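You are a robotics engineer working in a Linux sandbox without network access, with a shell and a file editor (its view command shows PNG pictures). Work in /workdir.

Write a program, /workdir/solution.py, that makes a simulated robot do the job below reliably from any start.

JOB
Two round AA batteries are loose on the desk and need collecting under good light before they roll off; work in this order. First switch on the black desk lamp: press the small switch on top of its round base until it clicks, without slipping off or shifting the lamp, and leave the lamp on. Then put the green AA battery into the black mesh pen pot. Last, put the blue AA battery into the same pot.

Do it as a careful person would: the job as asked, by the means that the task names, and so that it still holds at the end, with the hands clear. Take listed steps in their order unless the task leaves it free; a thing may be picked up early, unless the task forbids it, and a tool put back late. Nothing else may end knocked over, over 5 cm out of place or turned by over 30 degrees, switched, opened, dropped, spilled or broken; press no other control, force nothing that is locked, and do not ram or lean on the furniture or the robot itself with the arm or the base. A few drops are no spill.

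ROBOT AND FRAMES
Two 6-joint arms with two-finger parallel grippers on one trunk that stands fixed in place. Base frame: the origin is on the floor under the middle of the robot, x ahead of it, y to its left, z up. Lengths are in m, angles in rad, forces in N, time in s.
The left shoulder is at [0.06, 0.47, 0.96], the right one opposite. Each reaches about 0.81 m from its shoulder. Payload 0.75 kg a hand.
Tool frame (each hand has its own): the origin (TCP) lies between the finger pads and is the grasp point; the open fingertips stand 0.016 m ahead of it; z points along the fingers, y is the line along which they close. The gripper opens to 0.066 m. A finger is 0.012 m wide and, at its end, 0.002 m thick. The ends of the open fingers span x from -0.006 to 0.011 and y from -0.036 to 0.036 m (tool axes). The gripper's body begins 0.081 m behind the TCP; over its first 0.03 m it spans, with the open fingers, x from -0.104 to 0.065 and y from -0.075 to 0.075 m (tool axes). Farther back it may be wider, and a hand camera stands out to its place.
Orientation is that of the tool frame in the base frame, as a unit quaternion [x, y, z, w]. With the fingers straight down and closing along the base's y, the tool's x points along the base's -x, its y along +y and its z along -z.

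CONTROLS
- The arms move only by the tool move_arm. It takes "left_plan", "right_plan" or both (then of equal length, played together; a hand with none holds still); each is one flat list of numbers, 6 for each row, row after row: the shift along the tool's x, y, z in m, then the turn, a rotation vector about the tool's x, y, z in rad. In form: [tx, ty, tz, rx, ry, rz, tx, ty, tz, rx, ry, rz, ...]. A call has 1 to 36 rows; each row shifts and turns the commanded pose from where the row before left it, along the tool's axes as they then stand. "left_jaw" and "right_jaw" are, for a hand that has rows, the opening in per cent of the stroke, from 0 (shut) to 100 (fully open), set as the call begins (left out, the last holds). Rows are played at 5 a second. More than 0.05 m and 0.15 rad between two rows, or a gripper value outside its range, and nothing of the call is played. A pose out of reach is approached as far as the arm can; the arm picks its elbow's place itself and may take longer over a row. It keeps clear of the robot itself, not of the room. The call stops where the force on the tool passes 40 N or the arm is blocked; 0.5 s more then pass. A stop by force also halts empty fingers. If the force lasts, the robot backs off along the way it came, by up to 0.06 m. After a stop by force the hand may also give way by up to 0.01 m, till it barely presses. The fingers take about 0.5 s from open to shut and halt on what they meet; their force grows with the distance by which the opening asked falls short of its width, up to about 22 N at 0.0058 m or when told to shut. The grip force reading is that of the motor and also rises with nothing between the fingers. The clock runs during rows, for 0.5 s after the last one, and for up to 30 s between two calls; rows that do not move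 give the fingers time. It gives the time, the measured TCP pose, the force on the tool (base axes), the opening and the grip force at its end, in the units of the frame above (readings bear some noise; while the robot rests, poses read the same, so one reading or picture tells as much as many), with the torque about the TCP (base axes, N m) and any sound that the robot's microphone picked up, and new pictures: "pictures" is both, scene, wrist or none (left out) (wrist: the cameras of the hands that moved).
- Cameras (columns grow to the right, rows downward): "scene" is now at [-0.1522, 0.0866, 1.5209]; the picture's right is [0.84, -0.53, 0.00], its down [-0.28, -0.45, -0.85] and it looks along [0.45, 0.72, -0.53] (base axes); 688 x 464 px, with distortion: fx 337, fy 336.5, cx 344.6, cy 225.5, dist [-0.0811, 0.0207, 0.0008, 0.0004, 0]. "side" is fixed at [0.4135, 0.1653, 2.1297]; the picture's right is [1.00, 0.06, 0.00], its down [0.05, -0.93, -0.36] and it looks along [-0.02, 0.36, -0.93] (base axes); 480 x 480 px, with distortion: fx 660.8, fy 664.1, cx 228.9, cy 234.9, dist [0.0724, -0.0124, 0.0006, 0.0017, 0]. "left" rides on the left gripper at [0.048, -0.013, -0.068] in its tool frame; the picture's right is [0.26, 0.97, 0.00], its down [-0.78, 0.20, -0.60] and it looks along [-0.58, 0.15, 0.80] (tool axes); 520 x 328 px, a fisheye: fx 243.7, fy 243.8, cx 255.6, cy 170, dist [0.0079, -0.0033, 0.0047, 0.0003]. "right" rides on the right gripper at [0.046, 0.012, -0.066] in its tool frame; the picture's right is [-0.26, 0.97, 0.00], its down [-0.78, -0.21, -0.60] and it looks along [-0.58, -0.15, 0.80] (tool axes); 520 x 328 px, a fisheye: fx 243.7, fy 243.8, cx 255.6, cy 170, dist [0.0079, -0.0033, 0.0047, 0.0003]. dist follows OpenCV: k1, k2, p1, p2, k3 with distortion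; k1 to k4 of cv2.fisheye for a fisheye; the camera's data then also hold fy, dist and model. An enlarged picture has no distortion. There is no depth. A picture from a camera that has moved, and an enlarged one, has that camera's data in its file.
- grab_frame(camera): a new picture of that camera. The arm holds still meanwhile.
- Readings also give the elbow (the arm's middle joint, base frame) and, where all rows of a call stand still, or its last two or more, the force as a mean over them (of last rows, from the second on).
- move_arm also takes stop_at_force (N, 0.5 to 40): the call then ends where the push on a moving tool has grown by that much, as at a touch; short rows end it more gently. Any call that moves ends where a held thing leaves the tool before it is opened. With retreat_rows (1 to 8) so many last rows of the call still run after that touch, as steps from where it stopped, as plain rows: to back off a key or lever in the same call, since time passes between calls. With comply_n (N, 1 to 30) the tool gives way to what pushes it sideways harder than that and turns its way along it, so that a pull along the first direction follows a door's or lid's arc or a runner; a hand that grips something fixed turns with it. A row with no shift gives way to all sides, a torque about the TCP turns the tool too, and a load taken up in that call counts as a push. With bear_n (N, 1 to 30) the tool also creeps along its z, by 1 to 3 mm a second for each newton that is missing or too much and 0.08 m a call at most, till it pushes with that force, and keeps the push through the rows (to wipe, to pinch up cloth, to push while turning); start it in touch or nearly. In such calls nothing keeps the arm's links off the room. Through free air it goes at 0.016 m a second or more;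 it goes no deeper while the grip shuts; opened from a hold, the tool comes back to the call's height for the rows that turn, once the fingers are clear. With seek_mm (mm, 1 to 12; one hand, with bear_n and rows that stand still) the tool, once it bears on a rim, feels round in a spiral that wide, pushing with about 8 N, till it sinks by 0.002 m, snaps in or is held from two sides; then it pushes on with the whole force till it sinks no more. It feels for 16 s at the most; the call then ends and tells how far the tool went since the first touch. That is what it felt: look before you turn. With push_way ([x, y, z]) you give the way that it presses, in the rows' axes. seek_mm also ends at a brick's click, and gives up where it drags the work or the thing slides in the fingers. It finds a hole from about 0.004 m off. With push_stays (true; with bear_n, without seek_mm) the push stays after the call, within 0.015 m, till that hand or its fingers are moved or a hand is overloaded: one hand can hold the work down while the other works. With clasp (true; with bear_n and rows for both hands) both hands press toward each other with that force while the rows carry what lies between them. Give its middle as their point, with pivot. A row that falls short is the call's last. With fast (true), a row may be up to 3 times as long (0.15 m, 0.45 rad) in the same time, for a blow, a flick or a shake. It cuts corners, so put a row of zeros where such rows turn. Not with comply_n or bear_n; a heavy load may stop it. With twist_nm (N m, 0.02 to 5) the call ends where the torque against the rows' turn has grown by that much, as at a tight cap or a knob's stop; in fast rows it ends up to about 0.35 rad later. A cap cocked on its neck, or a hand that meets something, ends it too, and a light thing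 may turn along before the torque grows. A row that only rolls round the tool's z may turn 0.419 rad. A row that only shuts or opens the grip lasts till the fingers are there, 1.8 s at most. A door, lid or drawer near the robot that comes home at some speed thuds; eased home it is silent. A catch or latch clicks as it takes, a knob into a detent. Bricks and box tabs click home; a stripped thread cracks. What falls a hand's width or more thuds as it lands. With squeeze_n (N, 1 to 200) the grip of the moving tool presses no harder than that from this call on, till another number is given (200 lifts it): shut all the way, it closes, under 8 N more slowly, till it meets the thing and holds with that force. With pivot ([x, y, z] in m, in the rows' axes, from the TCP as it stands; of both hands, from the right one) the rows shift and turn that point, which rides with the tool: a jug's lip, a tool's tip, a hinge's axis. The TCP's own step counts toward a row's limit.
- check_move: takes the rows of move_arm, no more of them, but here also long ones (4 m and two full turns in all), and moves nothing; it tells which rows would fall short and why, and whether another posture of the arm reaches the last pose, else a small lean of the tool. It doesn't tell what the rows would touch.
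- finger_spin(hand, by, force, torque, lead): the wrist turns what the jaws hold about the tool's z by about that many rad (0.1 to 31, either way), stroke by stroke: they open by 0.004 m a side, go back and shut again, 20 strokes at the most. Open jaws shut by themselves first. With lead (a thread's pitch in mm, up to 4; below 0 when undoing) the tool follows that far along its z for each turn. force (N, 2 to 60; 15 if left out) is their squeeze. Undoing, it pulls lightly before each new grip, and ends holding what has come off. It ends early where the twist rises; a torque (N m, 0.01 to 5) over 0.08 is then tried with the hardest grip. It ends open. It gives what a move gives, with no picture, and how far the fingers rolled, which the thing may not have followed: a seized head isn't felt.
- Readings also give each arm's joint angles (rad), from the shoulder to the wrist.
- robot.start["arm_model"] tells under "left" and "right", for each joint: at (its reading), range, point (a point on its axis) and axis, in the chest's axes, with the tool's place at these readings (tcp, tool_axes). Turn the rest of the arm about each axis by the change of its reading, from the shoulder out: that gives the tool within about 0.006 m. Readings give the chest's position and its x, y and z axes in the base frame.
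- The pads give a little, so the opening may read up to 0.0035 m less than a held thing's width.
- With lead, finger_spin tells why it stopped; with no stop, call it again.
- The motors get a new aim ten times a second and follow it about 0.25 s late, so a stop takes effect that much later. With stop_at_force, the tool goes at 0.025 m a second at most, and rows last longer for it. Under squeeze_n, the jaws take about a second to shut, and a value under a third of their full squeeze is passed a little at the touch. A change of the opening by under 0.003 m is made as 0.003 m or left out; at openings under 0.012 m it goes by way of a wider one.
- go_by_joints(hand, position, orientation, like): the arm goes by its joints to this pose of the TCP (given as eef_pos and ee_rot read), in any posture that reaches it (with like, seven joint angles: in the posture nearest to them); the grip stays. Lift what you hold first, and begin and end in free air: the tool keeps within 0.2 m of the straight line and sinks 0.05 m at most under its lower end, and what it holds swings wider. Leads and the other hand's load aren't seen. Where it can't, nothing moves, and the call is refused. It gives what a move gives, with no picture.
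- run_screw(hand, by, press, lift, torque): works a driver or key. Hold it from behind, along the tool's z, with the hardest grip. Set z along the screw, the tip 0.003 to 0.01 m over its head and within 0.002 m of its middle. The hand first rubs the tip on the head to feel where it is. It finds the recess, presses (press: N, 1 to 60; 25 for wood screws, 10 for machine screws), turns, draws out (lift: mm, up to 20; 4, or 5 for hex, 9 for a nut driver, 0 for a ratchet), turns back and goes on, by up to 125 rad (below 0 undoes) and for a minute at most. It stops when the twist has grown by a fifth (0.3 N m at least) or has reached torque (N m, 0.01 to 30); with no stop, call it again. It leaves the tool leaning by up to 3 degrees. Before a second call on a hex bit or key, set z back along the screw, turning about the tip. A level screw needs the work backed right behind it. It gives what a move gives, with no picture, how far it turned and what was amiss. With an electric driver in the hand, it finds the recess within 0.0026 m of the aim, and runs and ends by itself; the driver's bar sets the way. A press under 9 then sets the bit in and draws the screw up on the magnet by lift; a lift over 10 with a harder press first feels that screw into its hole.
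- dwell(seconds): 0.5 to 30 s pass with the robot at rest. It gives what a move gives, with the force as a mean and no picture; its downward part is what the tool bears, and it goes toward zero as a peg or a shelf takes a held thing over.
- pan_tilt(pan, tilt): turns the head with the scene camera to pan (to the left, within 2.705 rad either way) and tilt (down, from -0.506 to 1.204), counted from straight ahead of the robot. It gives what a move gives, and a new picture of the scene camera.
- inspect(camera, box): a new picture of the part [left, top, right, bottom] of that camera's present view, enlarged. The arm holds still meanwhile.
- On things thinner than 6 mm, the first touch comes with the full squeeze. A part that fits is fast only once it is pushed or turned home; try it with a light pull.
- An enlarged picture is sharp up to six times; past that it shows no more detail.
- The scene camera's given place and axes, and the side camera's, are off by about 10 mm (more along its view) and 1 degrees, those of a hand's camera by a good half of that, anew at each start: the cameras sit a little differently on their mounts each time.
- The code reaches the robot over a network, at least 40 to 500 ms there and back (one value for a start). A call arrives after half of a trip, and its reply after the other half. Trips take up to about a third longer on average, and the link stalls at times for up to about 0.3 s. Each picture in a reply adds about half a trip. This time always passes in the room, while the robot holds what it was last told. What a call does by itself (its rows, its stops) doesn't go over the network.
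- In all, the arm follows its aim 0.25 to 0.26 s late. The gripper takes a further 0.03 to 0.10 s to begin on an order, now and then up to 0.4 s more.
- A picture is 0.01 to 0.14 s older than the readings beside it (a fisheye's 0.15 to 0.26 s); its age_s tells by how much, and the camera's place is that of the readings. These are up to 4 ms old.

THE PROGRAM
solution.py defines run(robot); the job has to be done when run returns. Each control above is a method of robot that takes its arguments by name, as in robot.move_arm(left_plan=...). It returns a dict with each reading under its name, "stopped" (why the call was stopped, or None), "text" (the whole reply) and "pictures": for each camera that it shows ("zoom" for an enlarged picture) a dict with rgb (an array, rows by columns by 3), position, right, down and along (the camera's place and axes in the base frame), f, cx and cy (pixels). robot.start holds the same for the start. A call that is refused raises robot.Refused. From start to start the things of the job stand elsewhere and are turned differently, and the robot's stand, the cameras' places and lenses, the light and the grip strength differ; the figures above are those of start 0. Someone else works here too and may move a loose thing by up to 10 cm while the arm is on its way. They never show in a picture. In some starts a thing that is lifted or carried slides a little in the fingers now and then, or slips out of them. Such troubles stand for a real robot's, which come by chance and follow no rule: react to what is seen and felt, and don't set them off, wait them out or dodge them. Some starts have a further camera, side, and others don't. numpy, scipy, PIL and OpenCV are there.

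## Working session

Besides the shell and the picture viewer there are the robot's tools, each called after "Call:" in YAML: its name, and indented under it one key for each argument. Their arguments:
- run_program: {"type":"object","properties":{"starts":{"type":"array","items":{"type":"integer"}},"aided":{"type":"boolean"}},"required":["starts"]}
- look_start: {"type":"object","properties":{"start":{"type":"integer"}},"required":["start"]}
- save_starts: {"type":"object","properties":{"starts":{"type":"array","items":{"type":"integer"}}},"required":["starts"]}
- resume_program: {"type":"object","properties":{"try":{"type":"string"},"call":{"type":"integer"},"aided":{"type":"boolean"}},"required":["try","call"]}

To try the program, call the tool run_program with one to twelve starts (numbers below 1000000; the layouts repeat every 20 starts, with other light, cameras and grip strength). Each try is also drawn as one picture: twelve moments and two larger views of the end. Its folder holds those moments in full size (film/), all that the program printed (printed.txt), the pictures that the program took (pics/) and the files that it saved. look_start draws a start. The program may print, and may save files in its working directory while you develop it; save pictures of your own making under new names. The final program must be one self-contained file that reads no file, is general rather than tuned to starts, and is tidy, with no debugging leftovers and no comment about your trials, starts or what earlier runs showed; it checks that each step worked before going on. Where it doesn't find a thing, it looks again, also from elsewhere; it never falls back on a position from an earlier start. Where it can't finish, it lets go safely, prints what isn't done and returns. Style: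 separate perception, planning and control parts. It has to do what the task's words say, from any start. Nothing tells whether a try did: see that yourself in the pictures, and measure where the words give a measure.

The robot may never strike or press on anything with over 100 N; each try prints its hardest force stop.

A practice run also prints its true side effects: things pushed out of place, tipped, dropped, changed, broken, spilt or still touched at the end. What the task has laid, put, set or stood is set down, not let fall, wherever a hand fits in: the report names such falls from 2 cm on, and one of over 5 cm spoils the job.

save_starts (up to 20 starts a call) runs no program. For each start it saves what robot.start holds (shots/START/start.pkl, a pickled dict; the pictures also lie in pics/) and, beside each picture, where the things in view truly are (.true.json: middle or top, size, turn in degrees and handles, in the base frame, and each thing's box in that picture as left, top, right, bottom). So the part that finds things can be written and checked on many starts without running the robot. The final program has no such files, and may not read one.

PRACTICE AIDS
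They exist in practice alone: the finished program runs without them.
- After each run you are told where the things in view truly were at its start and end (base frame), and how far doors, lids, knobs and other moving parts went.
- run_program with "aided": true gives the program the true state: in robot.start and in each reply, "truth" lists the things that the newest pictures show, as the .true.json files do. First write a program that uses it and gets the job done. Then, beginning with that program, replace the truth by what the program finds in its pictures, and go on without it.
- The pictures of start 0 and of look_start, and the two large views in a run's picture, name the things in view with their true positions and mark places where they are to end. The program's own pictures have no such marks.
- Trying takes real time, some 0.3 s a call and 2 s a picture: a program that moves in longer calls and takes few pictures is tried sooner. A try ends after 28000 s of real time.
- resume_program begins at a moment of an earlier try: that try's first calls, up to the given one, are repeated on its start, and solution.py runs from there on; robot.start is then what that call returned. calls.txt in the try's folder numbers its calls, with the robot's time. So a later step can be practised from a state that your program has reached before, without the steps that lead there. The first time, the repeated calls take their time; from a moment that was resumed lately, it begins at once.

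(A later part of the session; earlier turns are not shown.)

```bash
cd /workdir; ls; ls runs src; cat src/00_head.py; cat src/10_view.py
```

```text
base_exp.py
dump.py
dump2.py
fingerfit.py
g1.py
g2.py
g3.py
g4.py
g5.py
g6.py
gam.py
geo.py
kin.py
mont.py
pics
runs
shots
solution.py
src
start0
tile.py
runs:
003_start1
004_start1
005_start1
006_start1
007_start1
008_start1

src:
00_head.py
10_view.py
"""Switch on the desk lamp, then put the green and the blue AA cell into the pen pot.

Parts: geometry, perception (pictures -> places), planning (places -> poses and
paths), control (poses -> robot calls) and the job itself. Units: m, rad, N.
"""
from dataclasses import dataclass

import cv2
import numpy as np
from scipy import ndimage
from scipy.spatial.transform import Rotation

# Sizes of the things. The lamp's parts are given from the middle of its foot.
DESK_Z = 0.76
CELL_RADIUS, CELL_LENGTH, CELL_CAP = 0.00725, 0.050, 0.010
POT_RADIUS, POT_HEIGHT = 0.040, 0.098
BASE_RADIUS, BASE_HEIGHT = 0.085, 0.020
BUTTON, BUTTON_RADIUS, BUTTON_HEIGHT = np.array([0.047, -0.030, 0.025]), 0.0077, 0.0045

UP = np.array([0.0, 0.0, 1.0])


class Trouble(Exception):
    """A step did not work out."""


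# ------------------------------------------------------------------ geometry

def unit(v):
    return v / np.maximum(np.linalg.norm(v, axis=-1, keepdims=True), 1e-12)


def turn(rotvec):
    return Rotation.from_rotvec(rotvec).as_matrix()


def about(axis, angle):
    """Rotation matrices about axis 0, 1 or 2, for an angle or an array of angles."""
    angle = np.asarray(angle, float)
    i, j = (axis + 1) % 3, (axis + 2) % 3
    m = np.zeros(angle.shape + (3, 3))
    m[..., axis, axis] = 1
    m[..., i, i] = m[..., j, j] = np.cos(angle)
    m[..., j, i] = np.sin(angle)
    m[..., i, j] = -np.sin(angle)
    return m


def heading(angle):
    """Level unit vectors."""
    return np.stack([np.cos(angle), np.sin(angle), np.zeros_like(angle)], -1)


def bearing(v):
    return np.arctan2(v[..., 1], v[..., 0])


def level_distance(a, b):
    return np.linalg.norm((a - b)[..., :2], axis=-1)


def wrap(angle):
    return (angle + np.pi) % (2 * np.pi) - np.pi


# ------------------------------------------------------------------ perception

class View:
    """One picture with its camera."""

    def __init__(self, picture, origin=None, axes=None):
        self.rgb = np.asarray(picture["rgb"], np.float32)
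        self.grey = self.rgb.mean(2)
        self.size = np.array(self.grey.shape[::-1])
        if origin is None:
            origin = picture["position"]
            axes = np.column_stack([picture["right"], picture["down"], picture["along"]])
        self.origin = np.array(origin, float)
        self.axes = Rotation.from_matrix(axes).as_matrix()
        self.focal = np.array([picture["f"], picture.get("fy", picture["f"])], float)
        self.centre = np.array([picture["cx"], picture["cy"]], float)
        self.dist = np.array(picture.get("dist", np.zeros(5)), float)
        self.fisheye = picture.get("model") == "fisheye"
        self._smooth = {}

    def project(self, points):
        """Pixels of points; those outside the lens's field land far off the picture."""
        x, y, z = np.moveaxis((points - self.origin) @ self.axes, -1, 0)
        k = self.dist
        radius = np.maximum(np.hypot(x, y), 1e-9)
        if self.fisheye:
            angle = np.arctan2(radius, z)
            seen = angle < 1.08
            a2 = angle * angle
            scale = angle * (1 + a2 * (k[0] + a2 * (k[1] + a2 * (k[2] + a2 * k[3])))) / radius
            u, v = x * scale, y * scale
        else:
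            seen = radius < 2.0 * z
            x, y = x / np.maximum(z, 1e-3), y / np.maximum(z, 1e-3)
            r2 = x * x + y * y
            scale = 1 + r2 * (k[0] + r2 * (k[1] + r2 * k[4]))
            u = x * scale + 2 * k[2] * x * y + k[3] * (r2 + 2 * x * x)
            v = y * scale + 2 * k[3] * x * y + k[2] * (r2 + 2 * y * y)
        return np.where(seen[..., None], np.stack([u, v], -1) * self.focal + self.centre, -1e4)

    def rays(self, pixels):
        pixels = np.asarray(pixels, float)
        flat = ((pixels - self.centre) / self.focal).reshape(-1, 1, 2)
        lens = cv2.fisheye if self.fisheye else cv2
        xy = lens.undistortPoints(flat, np.eye(3), self.dist).reshape(pixels.shape)
        return unit(np.concatenate([xy, np.ones_like(xy[..., :1])], -1) @ self.axes.T)

    def on_level(self, pixels, z):
        rays = self.rays(pixels)
        return self.origin + rays * ((z - self.origin[2]) / np.minimum(rays[..., 2:], -0.02))

    def holds(self, pixels, border=2):
        return np.all((pixels > border) & (pixels < self.size - 1 - border), -1)

    def pixels_per_m(self, point):
        offset = point - self.origin
        return self.focal[0] / (np.linalg.norm(offset) if self.fisheye else offset @ self.axes[:, 2])

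    def brightness(self, pixels, blur=0.7):
        blur = round(float(blur), 1)
        if blur not in self._smooth:
            self._smooth[blur] = cv2.GaussianBlur(self.grey, (0, 0), blur)
        return ndimage.map_coordinates(self._smooth[blur], [pixels[..., 1], pixels[..., 0]],
                                       order=1, mode="nearest")


# An outline is an array (3, ..., n, 3): points, directions along it, and
# directions toward the side that is expected to look lighter.

def line(start, end, lighter, count):
    share = (np.arange(count)[:, None] + 0.5) / count
    start, end, lighter = (np.asarray(v, float)[..., None, :] for v in (start, end, lighter))
    return np.stack(np.broadcast_arrays(start + share * (end - start), unit(end - start), lighter))


def arc(centre, radius, middle, half, count, lighter=1):
    """Part of a level circle; lighter is 1 for its outside and -1 for its inside."""
    share = (2 * np.arange(count) + 1) / count - 1
    angle = np.asarray(middle)[..., None] + np.asarray(half)[..., None] * share
    out = heading(angle)
    return np.stack(np.broadcast_arrays(centre[..., None, :] + radius * out,
                                        heading(angle + np.pi / 2), lighter * out))


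def join(*outlines):
    return np.concatenate(outlines, -2)


def trace(view, outline):
    """Pixels of an outline, and its normals in the picture toward the lighter side."""
    points, along, lighter = outline
    pixels = view.project(points)
    tangent = unit(view.project(points + 1e-4 * along) - pixels)
    normal = tangent[..., ::-1] * [1, -1]
    side = np.sum(normal * (view.project(points + 1e-4 * lighter) - pixels), -1, keepdims=True)
    return pixels, normal * np.sign(side)


def contrast(view, outline, step):
    """How well the picture shows each outline: -1 to 1 for each of its points."""
    pixels, normal = trace(view, outline)
    light, dark = (view.brightness(pixels + s * normal, max(0.6 * step, 0.5)) for s in (step, -step))
    return np.tanh((light - dark) / (0.1 * (light + dark) + 2)) * view.holds(pixels)


def nearest_edges(view, outline, reach):
    """For each point of an outline: the best edge across it, the normal and a weight."""
    pixels, normal = trace(view, outline)
    offsets = np.arange(-reach - 1.5, reach + 1.6, 0.5)
    profile = view.brightness(pixels[:, None] + offsets[:, None] * normal[:, None])
    rise = profile[:, 4:] - profile[:, :-4]
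    offsets = offsets[2:-2]
    strength = np.clip(rise / (0.15 * (profile[:, 4:] + profile[:, :-4]) + 3), 0, None)
    peak = (rise[:, 1:-1] >= rise[:, :-2]) & (rise[:, 1:-1] > rise[:, 2:])
    merit = peak * strength[:, 1:-1] * np.exp(-0.5 * (offsets[1:-1] / reach) ** 2)
    row, best = np.arange(len(pixels)), merit.argmax(1) + 1
    before, at, after = (rise[row, best + i] for i in (-1, 0, 1))
    shift = offsets[best] + np.clip(0.25 * (after - before) / np.maximum(2 * at - before - after, 1e-6), -0.5, 0.5)
    weight = np.minimum(strength[row, best], 1) * (merit.max(1) > 0) * view.holds(pixels)
    return pixels + shift[:, None] * normal, normal, weight


def fit_outlines(views, model, start, spread, reaches):
    """Move the parameters of model(parameters, view) until its outlines lie on edges.

    spread is how far each parameter may be from start, reaches the pixels searched in
    each round. Returns the parameters and the share of points that found their edge.
    """
    start, spread = np.asarray(start, float), np.asarray(spread, float)
    x = np.zeros(len(start))

    def pixels(at):
        return np.concatenate([v.project(model(start + at * spread, v)[0]) for v in views])

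    for reach in reaches:
        found = [nearest_edges(v, model(start + x * spread, v), reach) for v in views]
        edge, normal, weight = (np.concatenate(part) for part in zip(*found))
        here = pixels(x)
        miss = np.sum((edge - here) * normal, 1)
        slope = np.stack([np.sum((pixels(x + 1e-3 * e) - here) * normal, 1) / 1e-3
                          for e in np.eye(len(x))], 1)
        weight = weight * (np.abs(slope).max(1) < 1e4)
        step = np.zeros(len(x))
        for scale in np.geomspace(reach, max(0.15 * reach, 0.5), 6):
            w = weight / (1 + ((miss - slope @ step) / scale) ** 2) ** 2
            step = np.linalg.solve(slope.T @ (w[:, None] * slope) + np.eye(len(x)), slope.T @ (w * miss) - x)
        x = x + step
    hit = (np.abs(miss - slope @ step) < 1.0) & (weight > 0.25)
    return start + x * spread, float(hit.mean())
```

```bash
cd /workdir; cat kin.py; cat base_exp.py; cat fingerfit.py; cat tile.py gam.py geo.py
```

```text
import numpy as np
from scipy.spatial.transform import Rotation as Rot
def rot(axis,a):
    a=np.asarray(a,float); v=np.zeros(a.shape+(3,)); v[...,axis]=a
    return Rot.from_rotvec(v.reshape(-1,3)).as_matrix().reshape(a.shape+(3,3))
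TOOL=np.array([[0,0,1.],[0,1,0],[-1,0,0]])
L1,L2,L3=0.30585,0.3,0.1997
def ik(S,p,R):
    w=p-L3*R[:,2]-S; r=np.hypot(w[0],w[1]); d=np.linalg.norm(w)
    q1=np.arctan2(w[1],w[0]); el=np.arctan2(w[2],r)
    a=np.arccos((L1**2+d*d-L2**2)/(2*L1*d)); b=np.arccos((L2**2+d*d-L1**2)/(2*L2*d))
    a1=np.pi/2-el-a; a2=b-el
    M=(rot(2,q1)@rot(1,a2)).T@R@TOOL.T
    return np.array([q1,a1-0.196,a2-(a1-0.196)+np.pi/2,np.arctan2(M[1,0],-M[2,0]),np.arccos(M[0,0]),np.arctan2(M[0,1],M[0,2])])
def fk(S,q):
    R1=rot(2,q[0]); Ru=R1@rot(1,q[1]+0.196); Rf=R1@rot(1,q[1]+q[2]-np.pi/2)
    e=S+L1*Ru[:,2]; w=e+L2*Rf[:,0]; R4=Rf@rot(0,q[3]); R5=R4@rot(1,q[4]); R=R5@rot(0,q[5])@TOOL
    p=w+L3*R[:,2]
    ax=np.array([[0,0,1],R1[:,1],R1[:,1],Rf[:,0],R4[:,1],R5[:,0]]); pt=np.array([S,S,e,w,w,w])
    return p,R,np.c_[np.cross(ax,p-pt),ax].T
import numpy as np, pickle
from scipy.spatial.transform import Rotation as Rot
np.set_printoptions(precision=4,suppress=True,linewidth=200)
DOWN=np.diag([-1.,1,-1])
def Rz(a): return Rot.from_rotvec([0,0,a]).as_matrix()
def Ry(a): return Rot.from_rotvec([0,a,0]).as_matrix()
class X:
    def __init__(s,robot):
        s.r=robot; s.last=dict(robot.start); s.log=[]
        s.cmd={h:s.pose(h) for h in('left','right')}
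    def pose(s,h): return np.array(s.last[h+'_eef_pos']),Rot.from_quat(s.last[h+'_ee_rot']).as_matrix()
    def rows(s,p0,R0,p1,R1,step=0.03,turn=0.12):
        rv=Rot.from_matrix(R0.T@R1).as_rotvec()
        n=int(max(1,np.ceil(np.linalg.norm(p1-p0)/step),np.ceil(np.linalg.norm(rv)/turn)))
        out=[];R=R0
        for i in range(n):
            out+=list(R.T@(p1-p0)/n)+list(rv/n); R=R@Rot.from_rotvec(rv/n).as_matrix()
        return [float(x) for x in out]
    def go(s,h,p,R=None,jaw=None,step=0.03,hold=0,**k):
        p0,R0=s.cmd[h]; R=R0 if R is None else R; p=np.array(p,float)
        a={h+'_plan':s.rows(p0,R0,p,R,step)+[0.]*6*hold}
        if jaw is not None: a[h+'_jaw']=jaw
        r=s.r.move_arm(**a,**k); s.last.update(r); s.cmd[h]=(p,R)
        pm,Rm=s.pose(h)
        print(h,'cmd',p,'err mm',((pm-p)*1000).round(1),'rot deg',np.degrees(Rot.from_matrix(Rm@R.T).as_rotvec()).round(2),'F',r.get(h+'_force'),'w',r.get(h+'_grip_width'),r['stopped'],'t',r['clock'])
        s.log.append(('go',h,p,R,{k:v for k,v in r.items()}))
        return r
    def rec(s,tag,r): s.log.append((tag,dict(s.last),r)); return r
    def save(s): pickle.dump(s.log,open('log.pkl','wb'))
def lean(az,tilt,roll=0.):
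    return Rz(az)@Ry(-tilt)@DOWN@Rz(roll)
def settle(x,h,p,R,n=3,**k):
    p=np.array(p,float)
    x.go(h,p,R,**k)
    for i in range(n):
        e=p-x.pose(h)[0]
        if np.linalg.norm(e)<0.001: break
        x.go(h,x.cmd[h][0]+0.8*e,R)
def zoom_hand(x,h,P,half=60):
    r=x.r.grab_frame(camera=h); cam=r['pictures'][h]; x.rec('f',r)
    d=np.array(P)-cam['position']; q=np.array([d@cam['right'],d@cam['down'],d@cam['along']])
    th=np.arctan2(np.hypot(q[0],q[1]),q[2]); u,v=np.array([cam['cx'],cam['cy']])+cam['f']*th*q[:2]/np.hypot(q[0],q[1])
    x.rec('z',x.r.inspect(camera=h,box=[int(max(0,u-half)),int(max(0,v-half)),int(min(520,u+half)),int(min(328,v+half))]))
exec(open('src/00_head.py').read()); exec(open('src/10_view.py').read())
import pickle, json, glob
from scipy.optimize import least_squares
from scipy.sparse import lil_matrix
np.set_printoptions(precision=4,suppress=True,linewidth=200)
M={}
for h in('left','right'):
    P=[];A=[]
    for s in range(40):
        d=pickle.load(open(f'shots/{s}/start.pkl','rb')); v=View(d['pictures'][h]); R=Rotation.from_quat(d[h+'_ee_rot']).as_matrix()
        P.append(R.T@(v.origin-d[h+'_eef_pos'])); A.append(R.T@v.axes)
    A=Rotation.from_matrix(A); M[h]=(np.mean(P,0),A.mean().as_matrix()); print(h,M[h][0]*1000,np.std(P,0)*1000,(A*A.mean().inv()).as_rotvec().std(0),M[h][1].T)
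def toolview(pic,p,q,w):
    v=View(pic,*M[h]); v.opening=w; return v
groups=[]
for s in range(40):
    d=pickle.load(open(f'shots/{s}/start.pkl','rb'))
    for h in('left','right'):
        g=[toolview(d['pictures'][h],d[h+'_eef_pos'],d[h+'_ee_rot'],0.066)]
        if s==1:
            for run in('005','007'):
                for e in pickle.load(open(f'runs/{run}_start1/log.pkl','rb')):
                    r=e[-1]; st=r if e[0]=='go' else e[1]
                    if h in r.get('pictures',{}) and abs(st[h+'_grip_width']-0.013)>0.001 and st[h+'_eef_pos'][2]>0.81:
                        g.append(toolview(r['pictures'][h],st[h+'_eef_pos'],st[h+'_ee_rot'],st[h+'_grip_width']))
        groups.append(g)
def fingers(F,w):
    xp,xm,zp,zm,th,ax,ay,bx,by,y0=F; out=[]
    for s in(1,-1):
        y=w/2+y0
        A=np.array([xp,s*(y+th),zp]); out.append(line(A+0.001*np.array([ax,s*ay,-1]),A+0.04*np.array([ax,s*ay,-1]),[0,s,0.3],16))
        if w>0.04:
            B=np.array([xm,s*y,zm]); out.append(line(B,B+0.03*np.array([bx,s*by,-1]),[0,-s,0],12)); out.append(line([xp-0.001,s*y,zp],B+[0.001,0,0],[0,-s,0],6))
    return join(*out)
def moved(o,c,v):
    R=turn(c[3:]); return np.stack([(o[0]-v.origin-c[:3])@R+v.origin,o[1]@R,o[2]@R])
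F=np.array([0.0101,0.0004,0.0152,0.0152,0.0017,0.2093,0.4129,-0.3435,0.0906,-0.0004])
SP=[0.004,0.004,0.006]+[0.007]*3
C=np.zeros((len(groups),6))
grid=np.stack(np.meshgrid(*[np.arange(-12,13,1.5)/1000]*3),-1).reshape(-1,3)
for it in range(4):
    sc=[]
    for i,g in enumerate(groups):
        if it<1:
            v=g[0]; o=fingers(F,0.066); O=np.stack([o[0]-grid[:,None],*[np.broadcast_to(a,(len(grid),)+a.shape) for a in o[1:]]])
            C[i]=np.r_[grid[contrast(v,O,2.5).mean(-1).argmax()],0,0,0]
        C[i],s=fit_outlines(g,lambda c,v:moved(fingers(F,v.opening),c,v),C[i],SP,[5,3,2]); sc.append(s)
    E=[[nearest_edges(v,moved(fingers(F,v.opening),C[i],v),4 if it<2 else 2) for v in g] for i,g in enumerate(groups)]
    use=[i for i in range(len(groups)) if sc[i]>np.percentile(sc,25) or len(groups[i])>1]
    def res(x):
        f=x[:10]; r=[]
        for k,i in enumerate(use):
            c=x[10+6*k:16+6*k]
            for v,(e,n,w) in zip(groups[i],E[i]):
                d=np.sum((v.project(moved(fingers(f,v.opening),c,v)[0])-e)*n,1); r.append(np.sqrt(w)*d/(1+(d/0.7)**2)**0.35*2)
            r.append(c/SP)
        r.append([(f[2]-0.016)/0.0002,(f[3]-0.016)/0.0002,(f[5]-0.22)/0.02,(f[8])/0.05])
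        return np.concatenate(r)
    x0=np.r_[F,C[use].ravel()]; S=lil_matrix((len(res(x0)),len(x0))); S[:,:10]=1; row=0
    for k,i in enumerate(use):
        n=sum(len(e[2]) for e in E[i])+6; S[row:row+n,10+6*k:16+6*k]=1; row+=n
    r=least_squares(res,x0,jac_sparsity=S,x_scale=np.r_[[1e-3]*5,[0.03]*4,1e-3,np.tile(SP,len(use))],max_nfev=40,tr_options=dict(atol=1e-10,btol=1e-10))
    F=r.x[:10]; C[use]=r.x[10:].reshape(-1,6)
    print(it,F,np.percentile(sc,[5,25,50,75]),r.cost); print('  mean',C[use].mean(0),'std',C[use].std(0),sc[2:4])
print(C[2:4])

for i in (2,3):
    for v in groups[i]:
        o=moved(fingers(F,v.opening),C[i],v); e,n,w=nearest_edges(v,o,3); d=np.sum((e-v.project(o[0]))*n,1)
        k=len(d)//2; print(i,v.opening,[round(float(np.median(d[a:b])),2) for a,b in ([(0,16),(16,32)] if k==16 else [(0,16),(16,28),(28,34),(34,50),(50,62),(62,68)])])
import sys, cv2, numpy as np
def tile(files,out,cols=3,h=None,label=True):
    ims=[cv2.imread(f) if isinstance(f,str) else f for f in files]
    if h: ims=[cv2.resize(i,(int(i.shape[1]*h/i.shape[0]),h),interpolation=cv2.INTER_AREA if h<i.shape[0] else cv2.INTER_CUBIC) for i in ims]
    H=max(i.shape[0] for i in ims); W=max(i.shape[1] for i in ims)
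    rows=(len(ims)+cols-1)//cols
    o=np.zeros((rows*H,cols*W,3),np.uint8)
    for k,i in enumerate(ims):
        r,c=divmod(k,cols); o[r*H:r*H+i.shape[0],c*W:c*W+i.shape[1]]=i
        if label and isinstance(files[k],str):
            p=files[k].split('/'); cv2.putText(o,(p[-3]+' ' if len(p)>2 else '')+p[-1],(c*W+3,r*H+14),0,0.45,(0,255,255),1)
    cv2.imwrite(out,o)
if __name__=='__main__':
    tile(sys.argv[4:],sys.argv[1],int(sys.argv[2]),int(sys.argv[3]) or None)
import sys, cv2, numpy as np
from tile import tile
fs=sys.argv[4:]
ims=[]
for f in fs:
    im=cv2.imread(f); im=(255*(im/255.)**0.55).astype('u1'); p=f.split('/'); cv2.putText(im,' '.join(p[-3::2]),(3,14),0,0.45,(0,255,255),1); ims.append(im)
tile(ims,sys.argv[1],int(sys.argv[2]),int(sys.argv[3]) or None)
import json, numpy as np, cv2
from scipy.spatial.transform import Rotation as Rot
np.set_printoptions(precision=4,suppress=True,linewidth=200)
class Cam:
    def __init__(s,d):
        if isinstance(d,str):
            s.rgb=cv2.imread(d+'.png')[...,::-1].copy(); d=json.load(open(d+'.json'))
        else: s.rgb=d.get('rgb')
        s.p=np.array(d['position'],float); R=np.array([d['right'],d['down'],d['along']],float).T
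        u,_,v=np.linalg.svd(R); s.R=u@v
        s.K=np.array([[d['f'],0,d['cx']],[0,d.get('fy',d['f']),d['cy']],[0,0,1.]]); s.dist=np.array(d.get('dist',[0]*5),float); s.fish=d.get('model')=='fisheye'
    def proj(s,P):
        Q=(np.atleast_2d(P)-s.p)@s.R
        if s.fish:
            r=np.hypot(Q[:,0],Q[:,1]); th=np.arctan2(r,Q[:,2]); k=s.dist
            td=th*(1+k[0]*th**2+k[1]*th**4+k[2]*th**6+k[3]*th**8)
            xy=Q[:,:2]*(td/np.maximum(r,1e-9))[:,None]
            return xy*[s.K[0,0],s.K[1,1]]+s.K[:2,2]
        return cv2.projectPoints(Q,np.zeros(3),np.zeros(3),s.K,s.dist)[0][:,0]
    def ray(s,uv):
        uv=np.atleast_2d(np.array(uv,float))[:,None]
        n=(cv2.fisheye.undistortPoints(uv,s.K,s.dist) if s.fish else cv2.undistortPoints(uv,s.K,s.dist))[:,0]
        d=np.c_[n,np.ones(len(n))]@s.R.T
        return d/np.linalg.norm(d,axis=1,keepdims=True)
    def hit(s,uv,ax,val):
        d=s.ray(uv); return s.p+d*((val-s.p[ax])/d[:,ax])[:,None]
```

```bash
cd /workdir; python3 tile.py t.png 2 480 start0/pics/000_scene.png shots/1/pics/000_scene.png shots/3/pics/000_scene.png shots/12/pics/000_scene.png; ls shots/1/pics; cat shots/1/pics/000_scene.true.json | head -c 2500; cat solution.py; ls runs/008_start1 runs/008_start1/pics runs/007_start1/pics runs/005_start1/pics runs/006_start1/pics
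```

```text
000_left.json
000_left.png
000_left.true.json
000_right.json
000_right.png
000_right.true.json
000_scene.json
000_scene.png
000_scene.true.json
000_side.json
000_side.png
000_side.true.json
{"time_s": 0.0, "things": [{"name": "desk lamp switch", "centre": [0.517, -0.177, 0.782], "handles": [[0.517, -0.177, 0.785]], "moves": "slides", "axis": [0.0, 0.0, -1.0], "now": -0.0, "shut_open": [0.0, 0.002], "box": [396, 173, 402, 178]}, {"name": "rechargeable cell", "centre": [0.32, 0.079, 0.767], "size": [0.05, 0.014, 0.015], "yaw": 99.0, "tilt": 0, "foot_top_z": [0.76, 0.774], "box": [282, 249, 306, 260]}, {"name": "pen pot", "centre": [0.493, 0.063, 0.809], "size": [0.08, 0.08, 0.098], "yaw": -119.0, "tilt": 0, "foot_top_z": [0.76, 0.858], "box": [278, 153, 318, 207]}, {"name": "rechargeable cell", "centre": [0.386, 0.014, 0.767], "size": [0.05, 0.014, 0.015], "yaw": -48.0, "tilt": 0, "foot_top_z": [0.76, 0.774], "box": [313, 218, 333, 235]}, {"name": "desk lamp", "centre": [0.47, -0.249, 0.988], "size": [0.17, 0.374, 0.456], "yaw": 0.0, "tilt": 0, "foot_top_z": [0.76, 1.216], "box": [353, -3, 570, 226]}]}import numpy as np, pickle
from scipy.spatial.transform import Rotation as Rot
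np.set_printoptions(precision=4,suppress=True,linewidth=200)
DOWN=np.diag([-1.,1,-1])
def Rz(a): return Rot.from_rotvec([0,0,a]).as_matrix()
def Ry(a): return Rot.from_rotvec([0,a,0]).as_matrix()
class X:
    def __init__(s,robot):
        s.r=robot; s.last=dict(robot.start); s.log=[]
        s.cmd={h:s.pose(h) for h in('left','right')}
    def pose(s,h): return np.array(s.last[h+'_eef_pos']),Rot.from_quat(s.last[h+'_ee_rot']).as_matrix()
    def rows(s,p0,R0,p1,R1,step=0.03,turn=0.12):
        rv=Rot.from_matrix(R0.T@R1).as_rotvec()
        n=int(max(1,np.ceil(np.linalg.norm(p1-p0)/step),np.ceil(np.linalg.norm(rv)/turn)))
        out=[];R=R0
        for i in range(n):
            out+=list(R.T@(p1-p0)/n)+list(rv/n); R=R@Rot.from_rotvec(rv/n).as_matrix()
        return [float(x) for x in out]
    def go(s,h,p,R=None,jaw=None,step=0.03,hold=0,**k):
        p0,R0=s.cmd[h]; R=R0 if R is None else R; p=np.array(p,float)
        a={h+'_plan':s.rows(p0,R0,p,R,step)+[0.]*6*hold}
        if jaw is not None: a[h+'_jaw']=jaw
        r=s.r.move_arm(**a,**k); s.last.update(r); s.cmd[h]=(p,R)
        pm,Rm=s.pose(h)
        print(h,'cmd',p,'err mm',((pm-p)*1000).round(1),'rot deg',np.degrees(Rot.from_matrix(Rm@R.T).as_rotvec()).round(2),'F',r.get(h+'_force'),'w',r.get(h+'_grip_width'),r['stopped'],'t',r['clock'])
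        s.log.append(('go',h,p,R,{k:v for k,v in r.items()}))
        return r
    def rec(s,tag,r): s.log.append((tag,dict(s.last),r)); return r
    def save(s): pickle.dump(s.log,open('log.pkl','wb'))
def lean(az,tilt,roll=0.):
    return Rz(az)@Ry(-tilt)@DOWN@Rz(roll)
def settle(x,h,p,R,n=3,**k):
    p=np.array(p,float)
    x.go(h,p,R,**k)
    for i in range(n):
        e=p-x.pose(h)[0]
        if np.linalg.norm(e)<0.001: break
        x.go(h,x.cmd[h][0]+0.8*e,R)
def zoom_hand(x,h,P,half=60):
    r=x.r.grab_frame(camera=h); cam=r['pictures'][h]; x.rec('f',r)
    d=np.array(P)-cam['position']; q=np.array([d@cam['right'],d@cam['down'],d@cam['along']])
    th=np.arctan2(np.hypot(q[0],q[1]),q[2]); u,v=np.array([cam['cx'],cam['cy']])+cam['f']*th*q[:2]/np.hypot(q[0],q[1])
    x.rec('z',x.r.inspect(camera=h,box=[int(max(0,u-half)),int(max(0,v-half)),int(min(520,u+half)),int(min(328,v+half))]))
def run(robot):
    x=X(robot)
    import builtins
    pr=builtins.print
    globals()['print']=lambda *a,**k:None
    p,R=x.pose('right')
    x.go('right',p+[-0.1,0,0.0],DOWN)
    x.go('right',[0.24,-0.47,1.08],DOWN)
    az=np.arctan2(-0.42,0.33); B=Rz(az); R=lean(az,0.1); P=np.array([0.39,0.05,0.9])
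    def err(): return ' '.join(f'{v:5.1f}' for v in B.T@(x.pose('left')[0]-x.cmd['left'][0])*1000)+f" [{x.last['left_force']@B[:,0]:5.1f} {x.last['left_force'][2]:4.1f}]"
    def step(d,n=3,**k):
        x.go('left',x.cmd['left'][0]+B@np.array(d)/1000,R,**k); o=[err()]
        for i in range(n):
            x.last.update(robot.dwell(seconds=0.5*2**i)); o.append(err())
        pr(f'{str(d):14s}',' | '.join(o))
    x.go('left',P,R); step([0,0,0])
    for d in ([0,0,-50],[0,0,-5],[3,0,0],[3,0,0],[3,0,0],[0,0,-5],[-3,0,0],[-3,0,0],[-3,0,0],[0,0,-5],[0,3,0],[0,3,0],[0,-3,0],[0,-3,0],[0,0,5],[0,0,5],[0,0,5],[0,0,5],[0,0,5],[0,0,50],[0,0,-20],[0,0,-10],[20,0,-10],[0,0,-10],[-20,0,-10],[0,0,-10]): step(d)
    x.save()
runs/005_start1/pics:
000_left.json
000_left.png
000_right.json
000_right.png
000_scene.json
000_scene.png
000_side.json
000_side.png
008_scene.json
008_scene.png
009_zoom.json
009_zoom.png
010_zoom.json
010_zoom.png
011_left.json
011_left.png
028_left.json
028_left.png
029_zoom.json
029_zoom.png
030_left.json
030_left.png
032_zoom.json
032_zoom.png

runs/006_start1/pics:
000_left.json
000_left.png
000_right.json
000_right.png
000_scene.json
000_scene.png
000_side.json
000_side.png
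005_scene.json
005_scene.png
006_left.json
006_left.png
007_zoom.json
007_zoom.png
008_zoom.json
008_zoom.png
009_left.json
009_left.png
011_zoom.json
011_zoom.png
012_left.json
012_left.png
013_zoom.json
013_zoom.png
014_zoom.json
014_zoom.png
015_zoom.json
015_zoom.png

runs/007_start1/pics:
000_left.json
000_left.png
000_right.json
000_right.png
000_scene.json
000_scene.png
000_side.json
000_side.png
005_scene.json
005_scene.png
010_right.json
010_right.png
011_zoom.json
011_zoom.png
015_right.json
015_right.png
016_zoom.json
016_zoom.png
020_right.json
020_right.png
021_zoom.json
021_zoom.png
022_zoom.json
022_zoom.png
037_right.json
037_right.png
038_zoom.json
038_zoom.png
039_scene.json
039_scene.png
041_scene.json
041_scene.png
047_left.json
047_left.png
048_zoom.json
048_zoom.png
052_left.json
052_left.png
053_zoom.json
053_zoom.png
058_left.json
058_left.png
059_zoom.json
059_zoom.png
066_left.json
066_left.png
067_zoom.json
067_zoom.png
073_zoom.json
073_zoom.png
076_left.json
076_left.png
077_zoom.json
077_zoom.png
082_left.json
082_left.png
083_zoom.json
083_zoom.png
087_left.json
087_left.png
088_zoom.json
088_zoom.png
093_left.json
093_left.png
094_zoom.json
094_zoom.png
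101_left.json
101_left.png
102_zoom.json
102_zoom.png
108_zoom.json
108_zoom.png
111_left.json
111_left.png
112_zoom.json
112_zoom.png
115_zoom.json
115_zoom.png

runs/008_start1:
calls.txt
film
film.png
log.pkl
pics
printed.txt
solution.py

runs/008_start1/pics:
000_left.json
000_left.png
000_right.json
000_right.png
000_scene.json
000_scene.png
000_side.json
000_side.png
```

View /workdir/t.png

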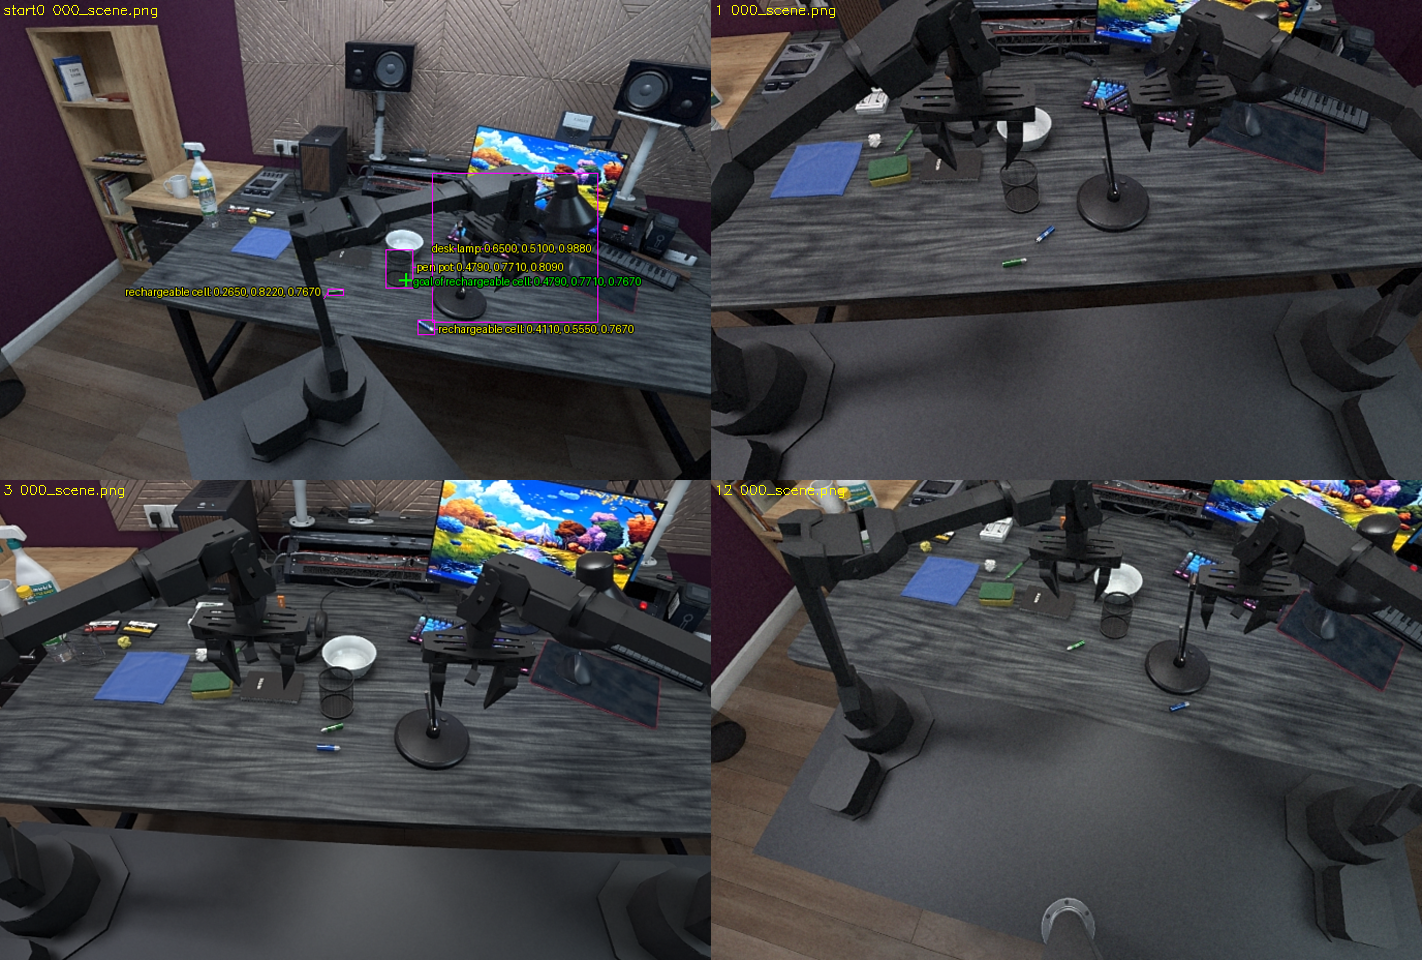

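```bash
cd /workdir; P=runs/007_start1/pics; python3 gam.py t.png 4 330 $P/010_right.png $P/011_zoom.png $P/015_right.png $P/016_zoom.png $P/020_right.png $P/021_zoom.png $P/037_right.png $P/038_zoom.png $P/047_left.png $P/048_zoom.png $P/052_left.png $P/058_left.png $P/066_left.png $P/067_zoom.png $P/076_left.png $P/111_left.png; cat runs/007_start1/printed.txt | cut -c1-200 | head -50
```

```text
right cmd [ 0.2647 -0.2041  1.0447] err mm [ 3.3  1.5 -3. ] rot deg [-0.8   0.8   0.11] F [10.0, 11.3, 5.1] w 0.066 None t 1.4
left cmd [0.28 0.4  1.08] err mm [ 0.6 -1.4 -2.4] rot deg [-0.46  0.69  0.  ] F [10.8, -3.4, 6.5] w 0.066 None t 4.2
right cmd [ 0.33 -0.3   0.9 ] err mm [0.8 2.9 5.3] rot deg [ 0.7  -0.45  0.23] F [-0.5, 1.1, 7.0] w 0.0 None t 6.6
right cmd [ 0.4632 -0.2308  0.8603] err mm [-0.8  1.7  5.6] rot deg [ 0.42 -0.44  0.29] F [-11.8, -5.3, 0.8] w 0.0 None t 9.7
right cmd [ 0.4639 -0.2321  0.8558] err mm [-0.3  2.1  6.2] rot deg [ 0.43 -0.17  0.3 ] F [-5.3, -2.3, 5.1] w 0.0 None t 10.5
right cmd [ 0.4636 -0.2327  0.8545] err mm [1.1 3.1 7.6] rot deg [ 0.58 -0.46  0.16] F [-0.8, -0.1, 5.8] w 0.0 None t 11.3
right cmd [ 0.4625 -0.2336  0.853 ] err mm [0.8 3.5 7.5] rot deg [ 0.57 -0.5   0.31] F [3.1, 1.9, 6.0] w 0.0 None t 12.1
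right cmd [ 0.5132 -0.1808  0.8403] err mm [-1.7 -1.   5.4] rot deg [ 0.44 -0.25 -0.09] F [-11.7, -7.3, 2.1] w 0.0 None t 13.6
right cmd [ 0.5146 -0.1799  0.836 ] err mm [-2.3 -1.   4.1] rot deg [0.11 0.09 0.13] F [-11.6, -7.7, 4.5] w 0.0 None t 14.4
right cmd [ 0.5132 -0.1808  0.8153] err mm [1.4 1.9 7.7] rot deg [ 0.35 -0.2   0.17] F [-1.9, -1.1, 5.3] w 0.0 None t 15.5
right cmd [ 0.5122 -0.1822  0.8091] err mm [1.6 3.1 8.6] rot deg [ 0.44 -0.4   0.15] F [2.2, 2.4, 6.2] w 0.0 None t 16.4
right cmd [ 0.5117 -0.1836  0.8072] err mm [1.9 3.5 8.6] rot deg [ 0.42 -0.44  0.29] F [1.6, 1.6, 5.7] w 0.0 None t 17.2
right cmd [ 0.5117 -0.1836  0.8042] err mm [1.6 3.4 8.8] rot deg [ 0.47 -0.54  0.28] F [2.8, 1.9, 6.0] w 0.0 None t 18.4
{'stopped': None, 'clock': 18.4}
right cmd [ 0.5117 -0.1836  0.8012] err mm [1.9 3.6 9.8] rot deg [ 0.47 -0.54  0.28] F [1.1, 2.2, 6.9] w 0.0 None t 19.2
{'stopped': None, 'clock': 19.2}
right cmd [ 0.5117 -0.1836  0.7982] err mm [1.9 3.6 9.4] rot deg [ 0.49 -0.53  0.18] F [3.5, 2.3, 5.4] w 0.0 None t 20.0
{'stopped': None, 'clock': 20.0}
right cmd [ 0.5117 -0.1836  0.7952] err mm [1.6 3.5 9.1] rot deg [ 0.55 -0.39  0.21] F [2.2, 1.5, 5.7] w 0.0 None t 20.8
{'stopped': None, 'clock': 20.8}
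right cmd [ 0.5117 -0.1836  0.7922] err mm [1.6 3.3 9.3] rot deg [ 0.49 -0.53  0.18] F [2.2, 2.0, 6.5] w 0.0 None t 21.6
{'stopped': None, 'clock': 21.6}
right cmd [ 0.5117 -0.1836  0.7892] err mm [1.6 3.3 9.5] rot deg [ 0.47 -0.54  0.28] F [1.5, 2.1, 6.3] w 0.0 None t 22.4
{'stopped': None, 'clock': 22.4}
right cmd [ 0.5117 -0.1836  0.7862] err mm [ 2.2  3.4 12.4] rot deg [ 0.51 -0.64  0.27] F [0.4, 0.4, 8.0] w 0.0 None t 23.2
{'stopped': None, 'clock': 23.2}
right cmd [ 0.5117 -0.1836  0.7832] err mm [ 2.6  3.5 15.2] rot deg [ 0.88 -0.88  0.23] F [-1.8, -1.1, 15.0] w 0.0 None t 24.0
{'stopped': None, 'clock': 24.0}
right cmd [ 0.5117 -0.1836  0.7802] err mm [ 2.9  3.7 18.2] rot deg [ 0.92 -0.99  0.22] F [-9.0, -6.4, 19.3] w 0.0 None t 24.8
{'stopped': None, 'clock': 24.8}
right cmd [ 0.5117 -0.1836  0.7772] err mm [ 3.2  3.9 21.1] rot deg [ 1.09 -1.03  0.13] F [-9.2, -7.9, 23.0] w 0.0 None t 25.6
{'stopped': None, 'clock': 25.6}
right cmd [ 0.5117 -0.1836  0.7742] err mm [ 3.4  4.1 24.1] rot deg [ 1.11 -1.15  0.22] F [-12.3, -9.8, 25.7] w 0.0 None t 26.4
{'stopped': None, 'clock': 26.4}
right cmd [ 0.5117 -0.1836  0.7712] err mm [ 3.7  4.1 27. ] rot deg [ 1.19 -1.27  0.15] F [-18.1, -12.4, 30.1] w 0.0 None t 27.3
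{'stopped': None, 'clock': 27.3}
right cmd [ 0.5132 -0.1808  0.8403] err mm [ -4.4  -2.2 -16.4] rot deg [-0.77  1.65  0.07] F [-0.8, -1.6, -8.5] w 0.0 None t 28.8
int angles: [0.524, 0.553, 0.0, 1.667, 0.265, 0.494, -0.466]
right_elbow: [0.24, -0.3659, 1.1841]
right joints allow a turn about the tool's z of: [3.491, -2.618]
chest position: [-0.0002, 0.0001, 0.9601]
chest axes: [[1.0, 0.0, 0.0], [0.0, 1.0, 0.0], [0.0, 0.0, 1.0]]
head pan, tilt: [-0.099, 0.801]
right cmd [ 0.33 -0.3   0.9 ] err mm [ 1.8  2.4 -1.4] rot deg [0.19 0.13 0.26] F [10.6, 7.5, -5.5] w 0.0 None t 31.0
right cmd [ 0.24 -0.47  1.05] err mm [-1.8  3.  -5.3] rot deg [1.15 0.57 0.34] F [3.1, 0.6, -6.8] w 0.0 None t 33.4
left cmd [0.32  0.079 0.887] err mm [0.9 2.5 4.9] rot deg [-0.16 -0.01  0.49] F [-9.8, 15.6, -1.9] w 0.046 None t 36.8
left cmd [0.3193 0.077  0.8831] err mm [0.9 1.7 5.6] rot deg [-0.01  0.16  0.24] F [-8.3, 13.2, 0.5] w 0.046 None t 37.6
left cmd [0.3191 0.0772 0.8817] err mm [1.3 1.4 6.3] rot deg [-0.01  0.16  0.24] F [-5.2, 9.1, 2.9] w 0.046 None t 38.4
left cmd [0.3188 0.0776 0.8809] err mm [ 1.9 -0.2  6.9] rot deg [-0.31 -0.19  0.24] F [2.2, -0.6, 5.2] w 0.046 None t 39.2
left cmd [0.32  0.079 0.812] err mm [ 1.6 -2.9  7.9] rot deg [-0.47 -0.2   0.24] F [2.4, -3.5, 6.1] w 0.046 None t 40.7
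```

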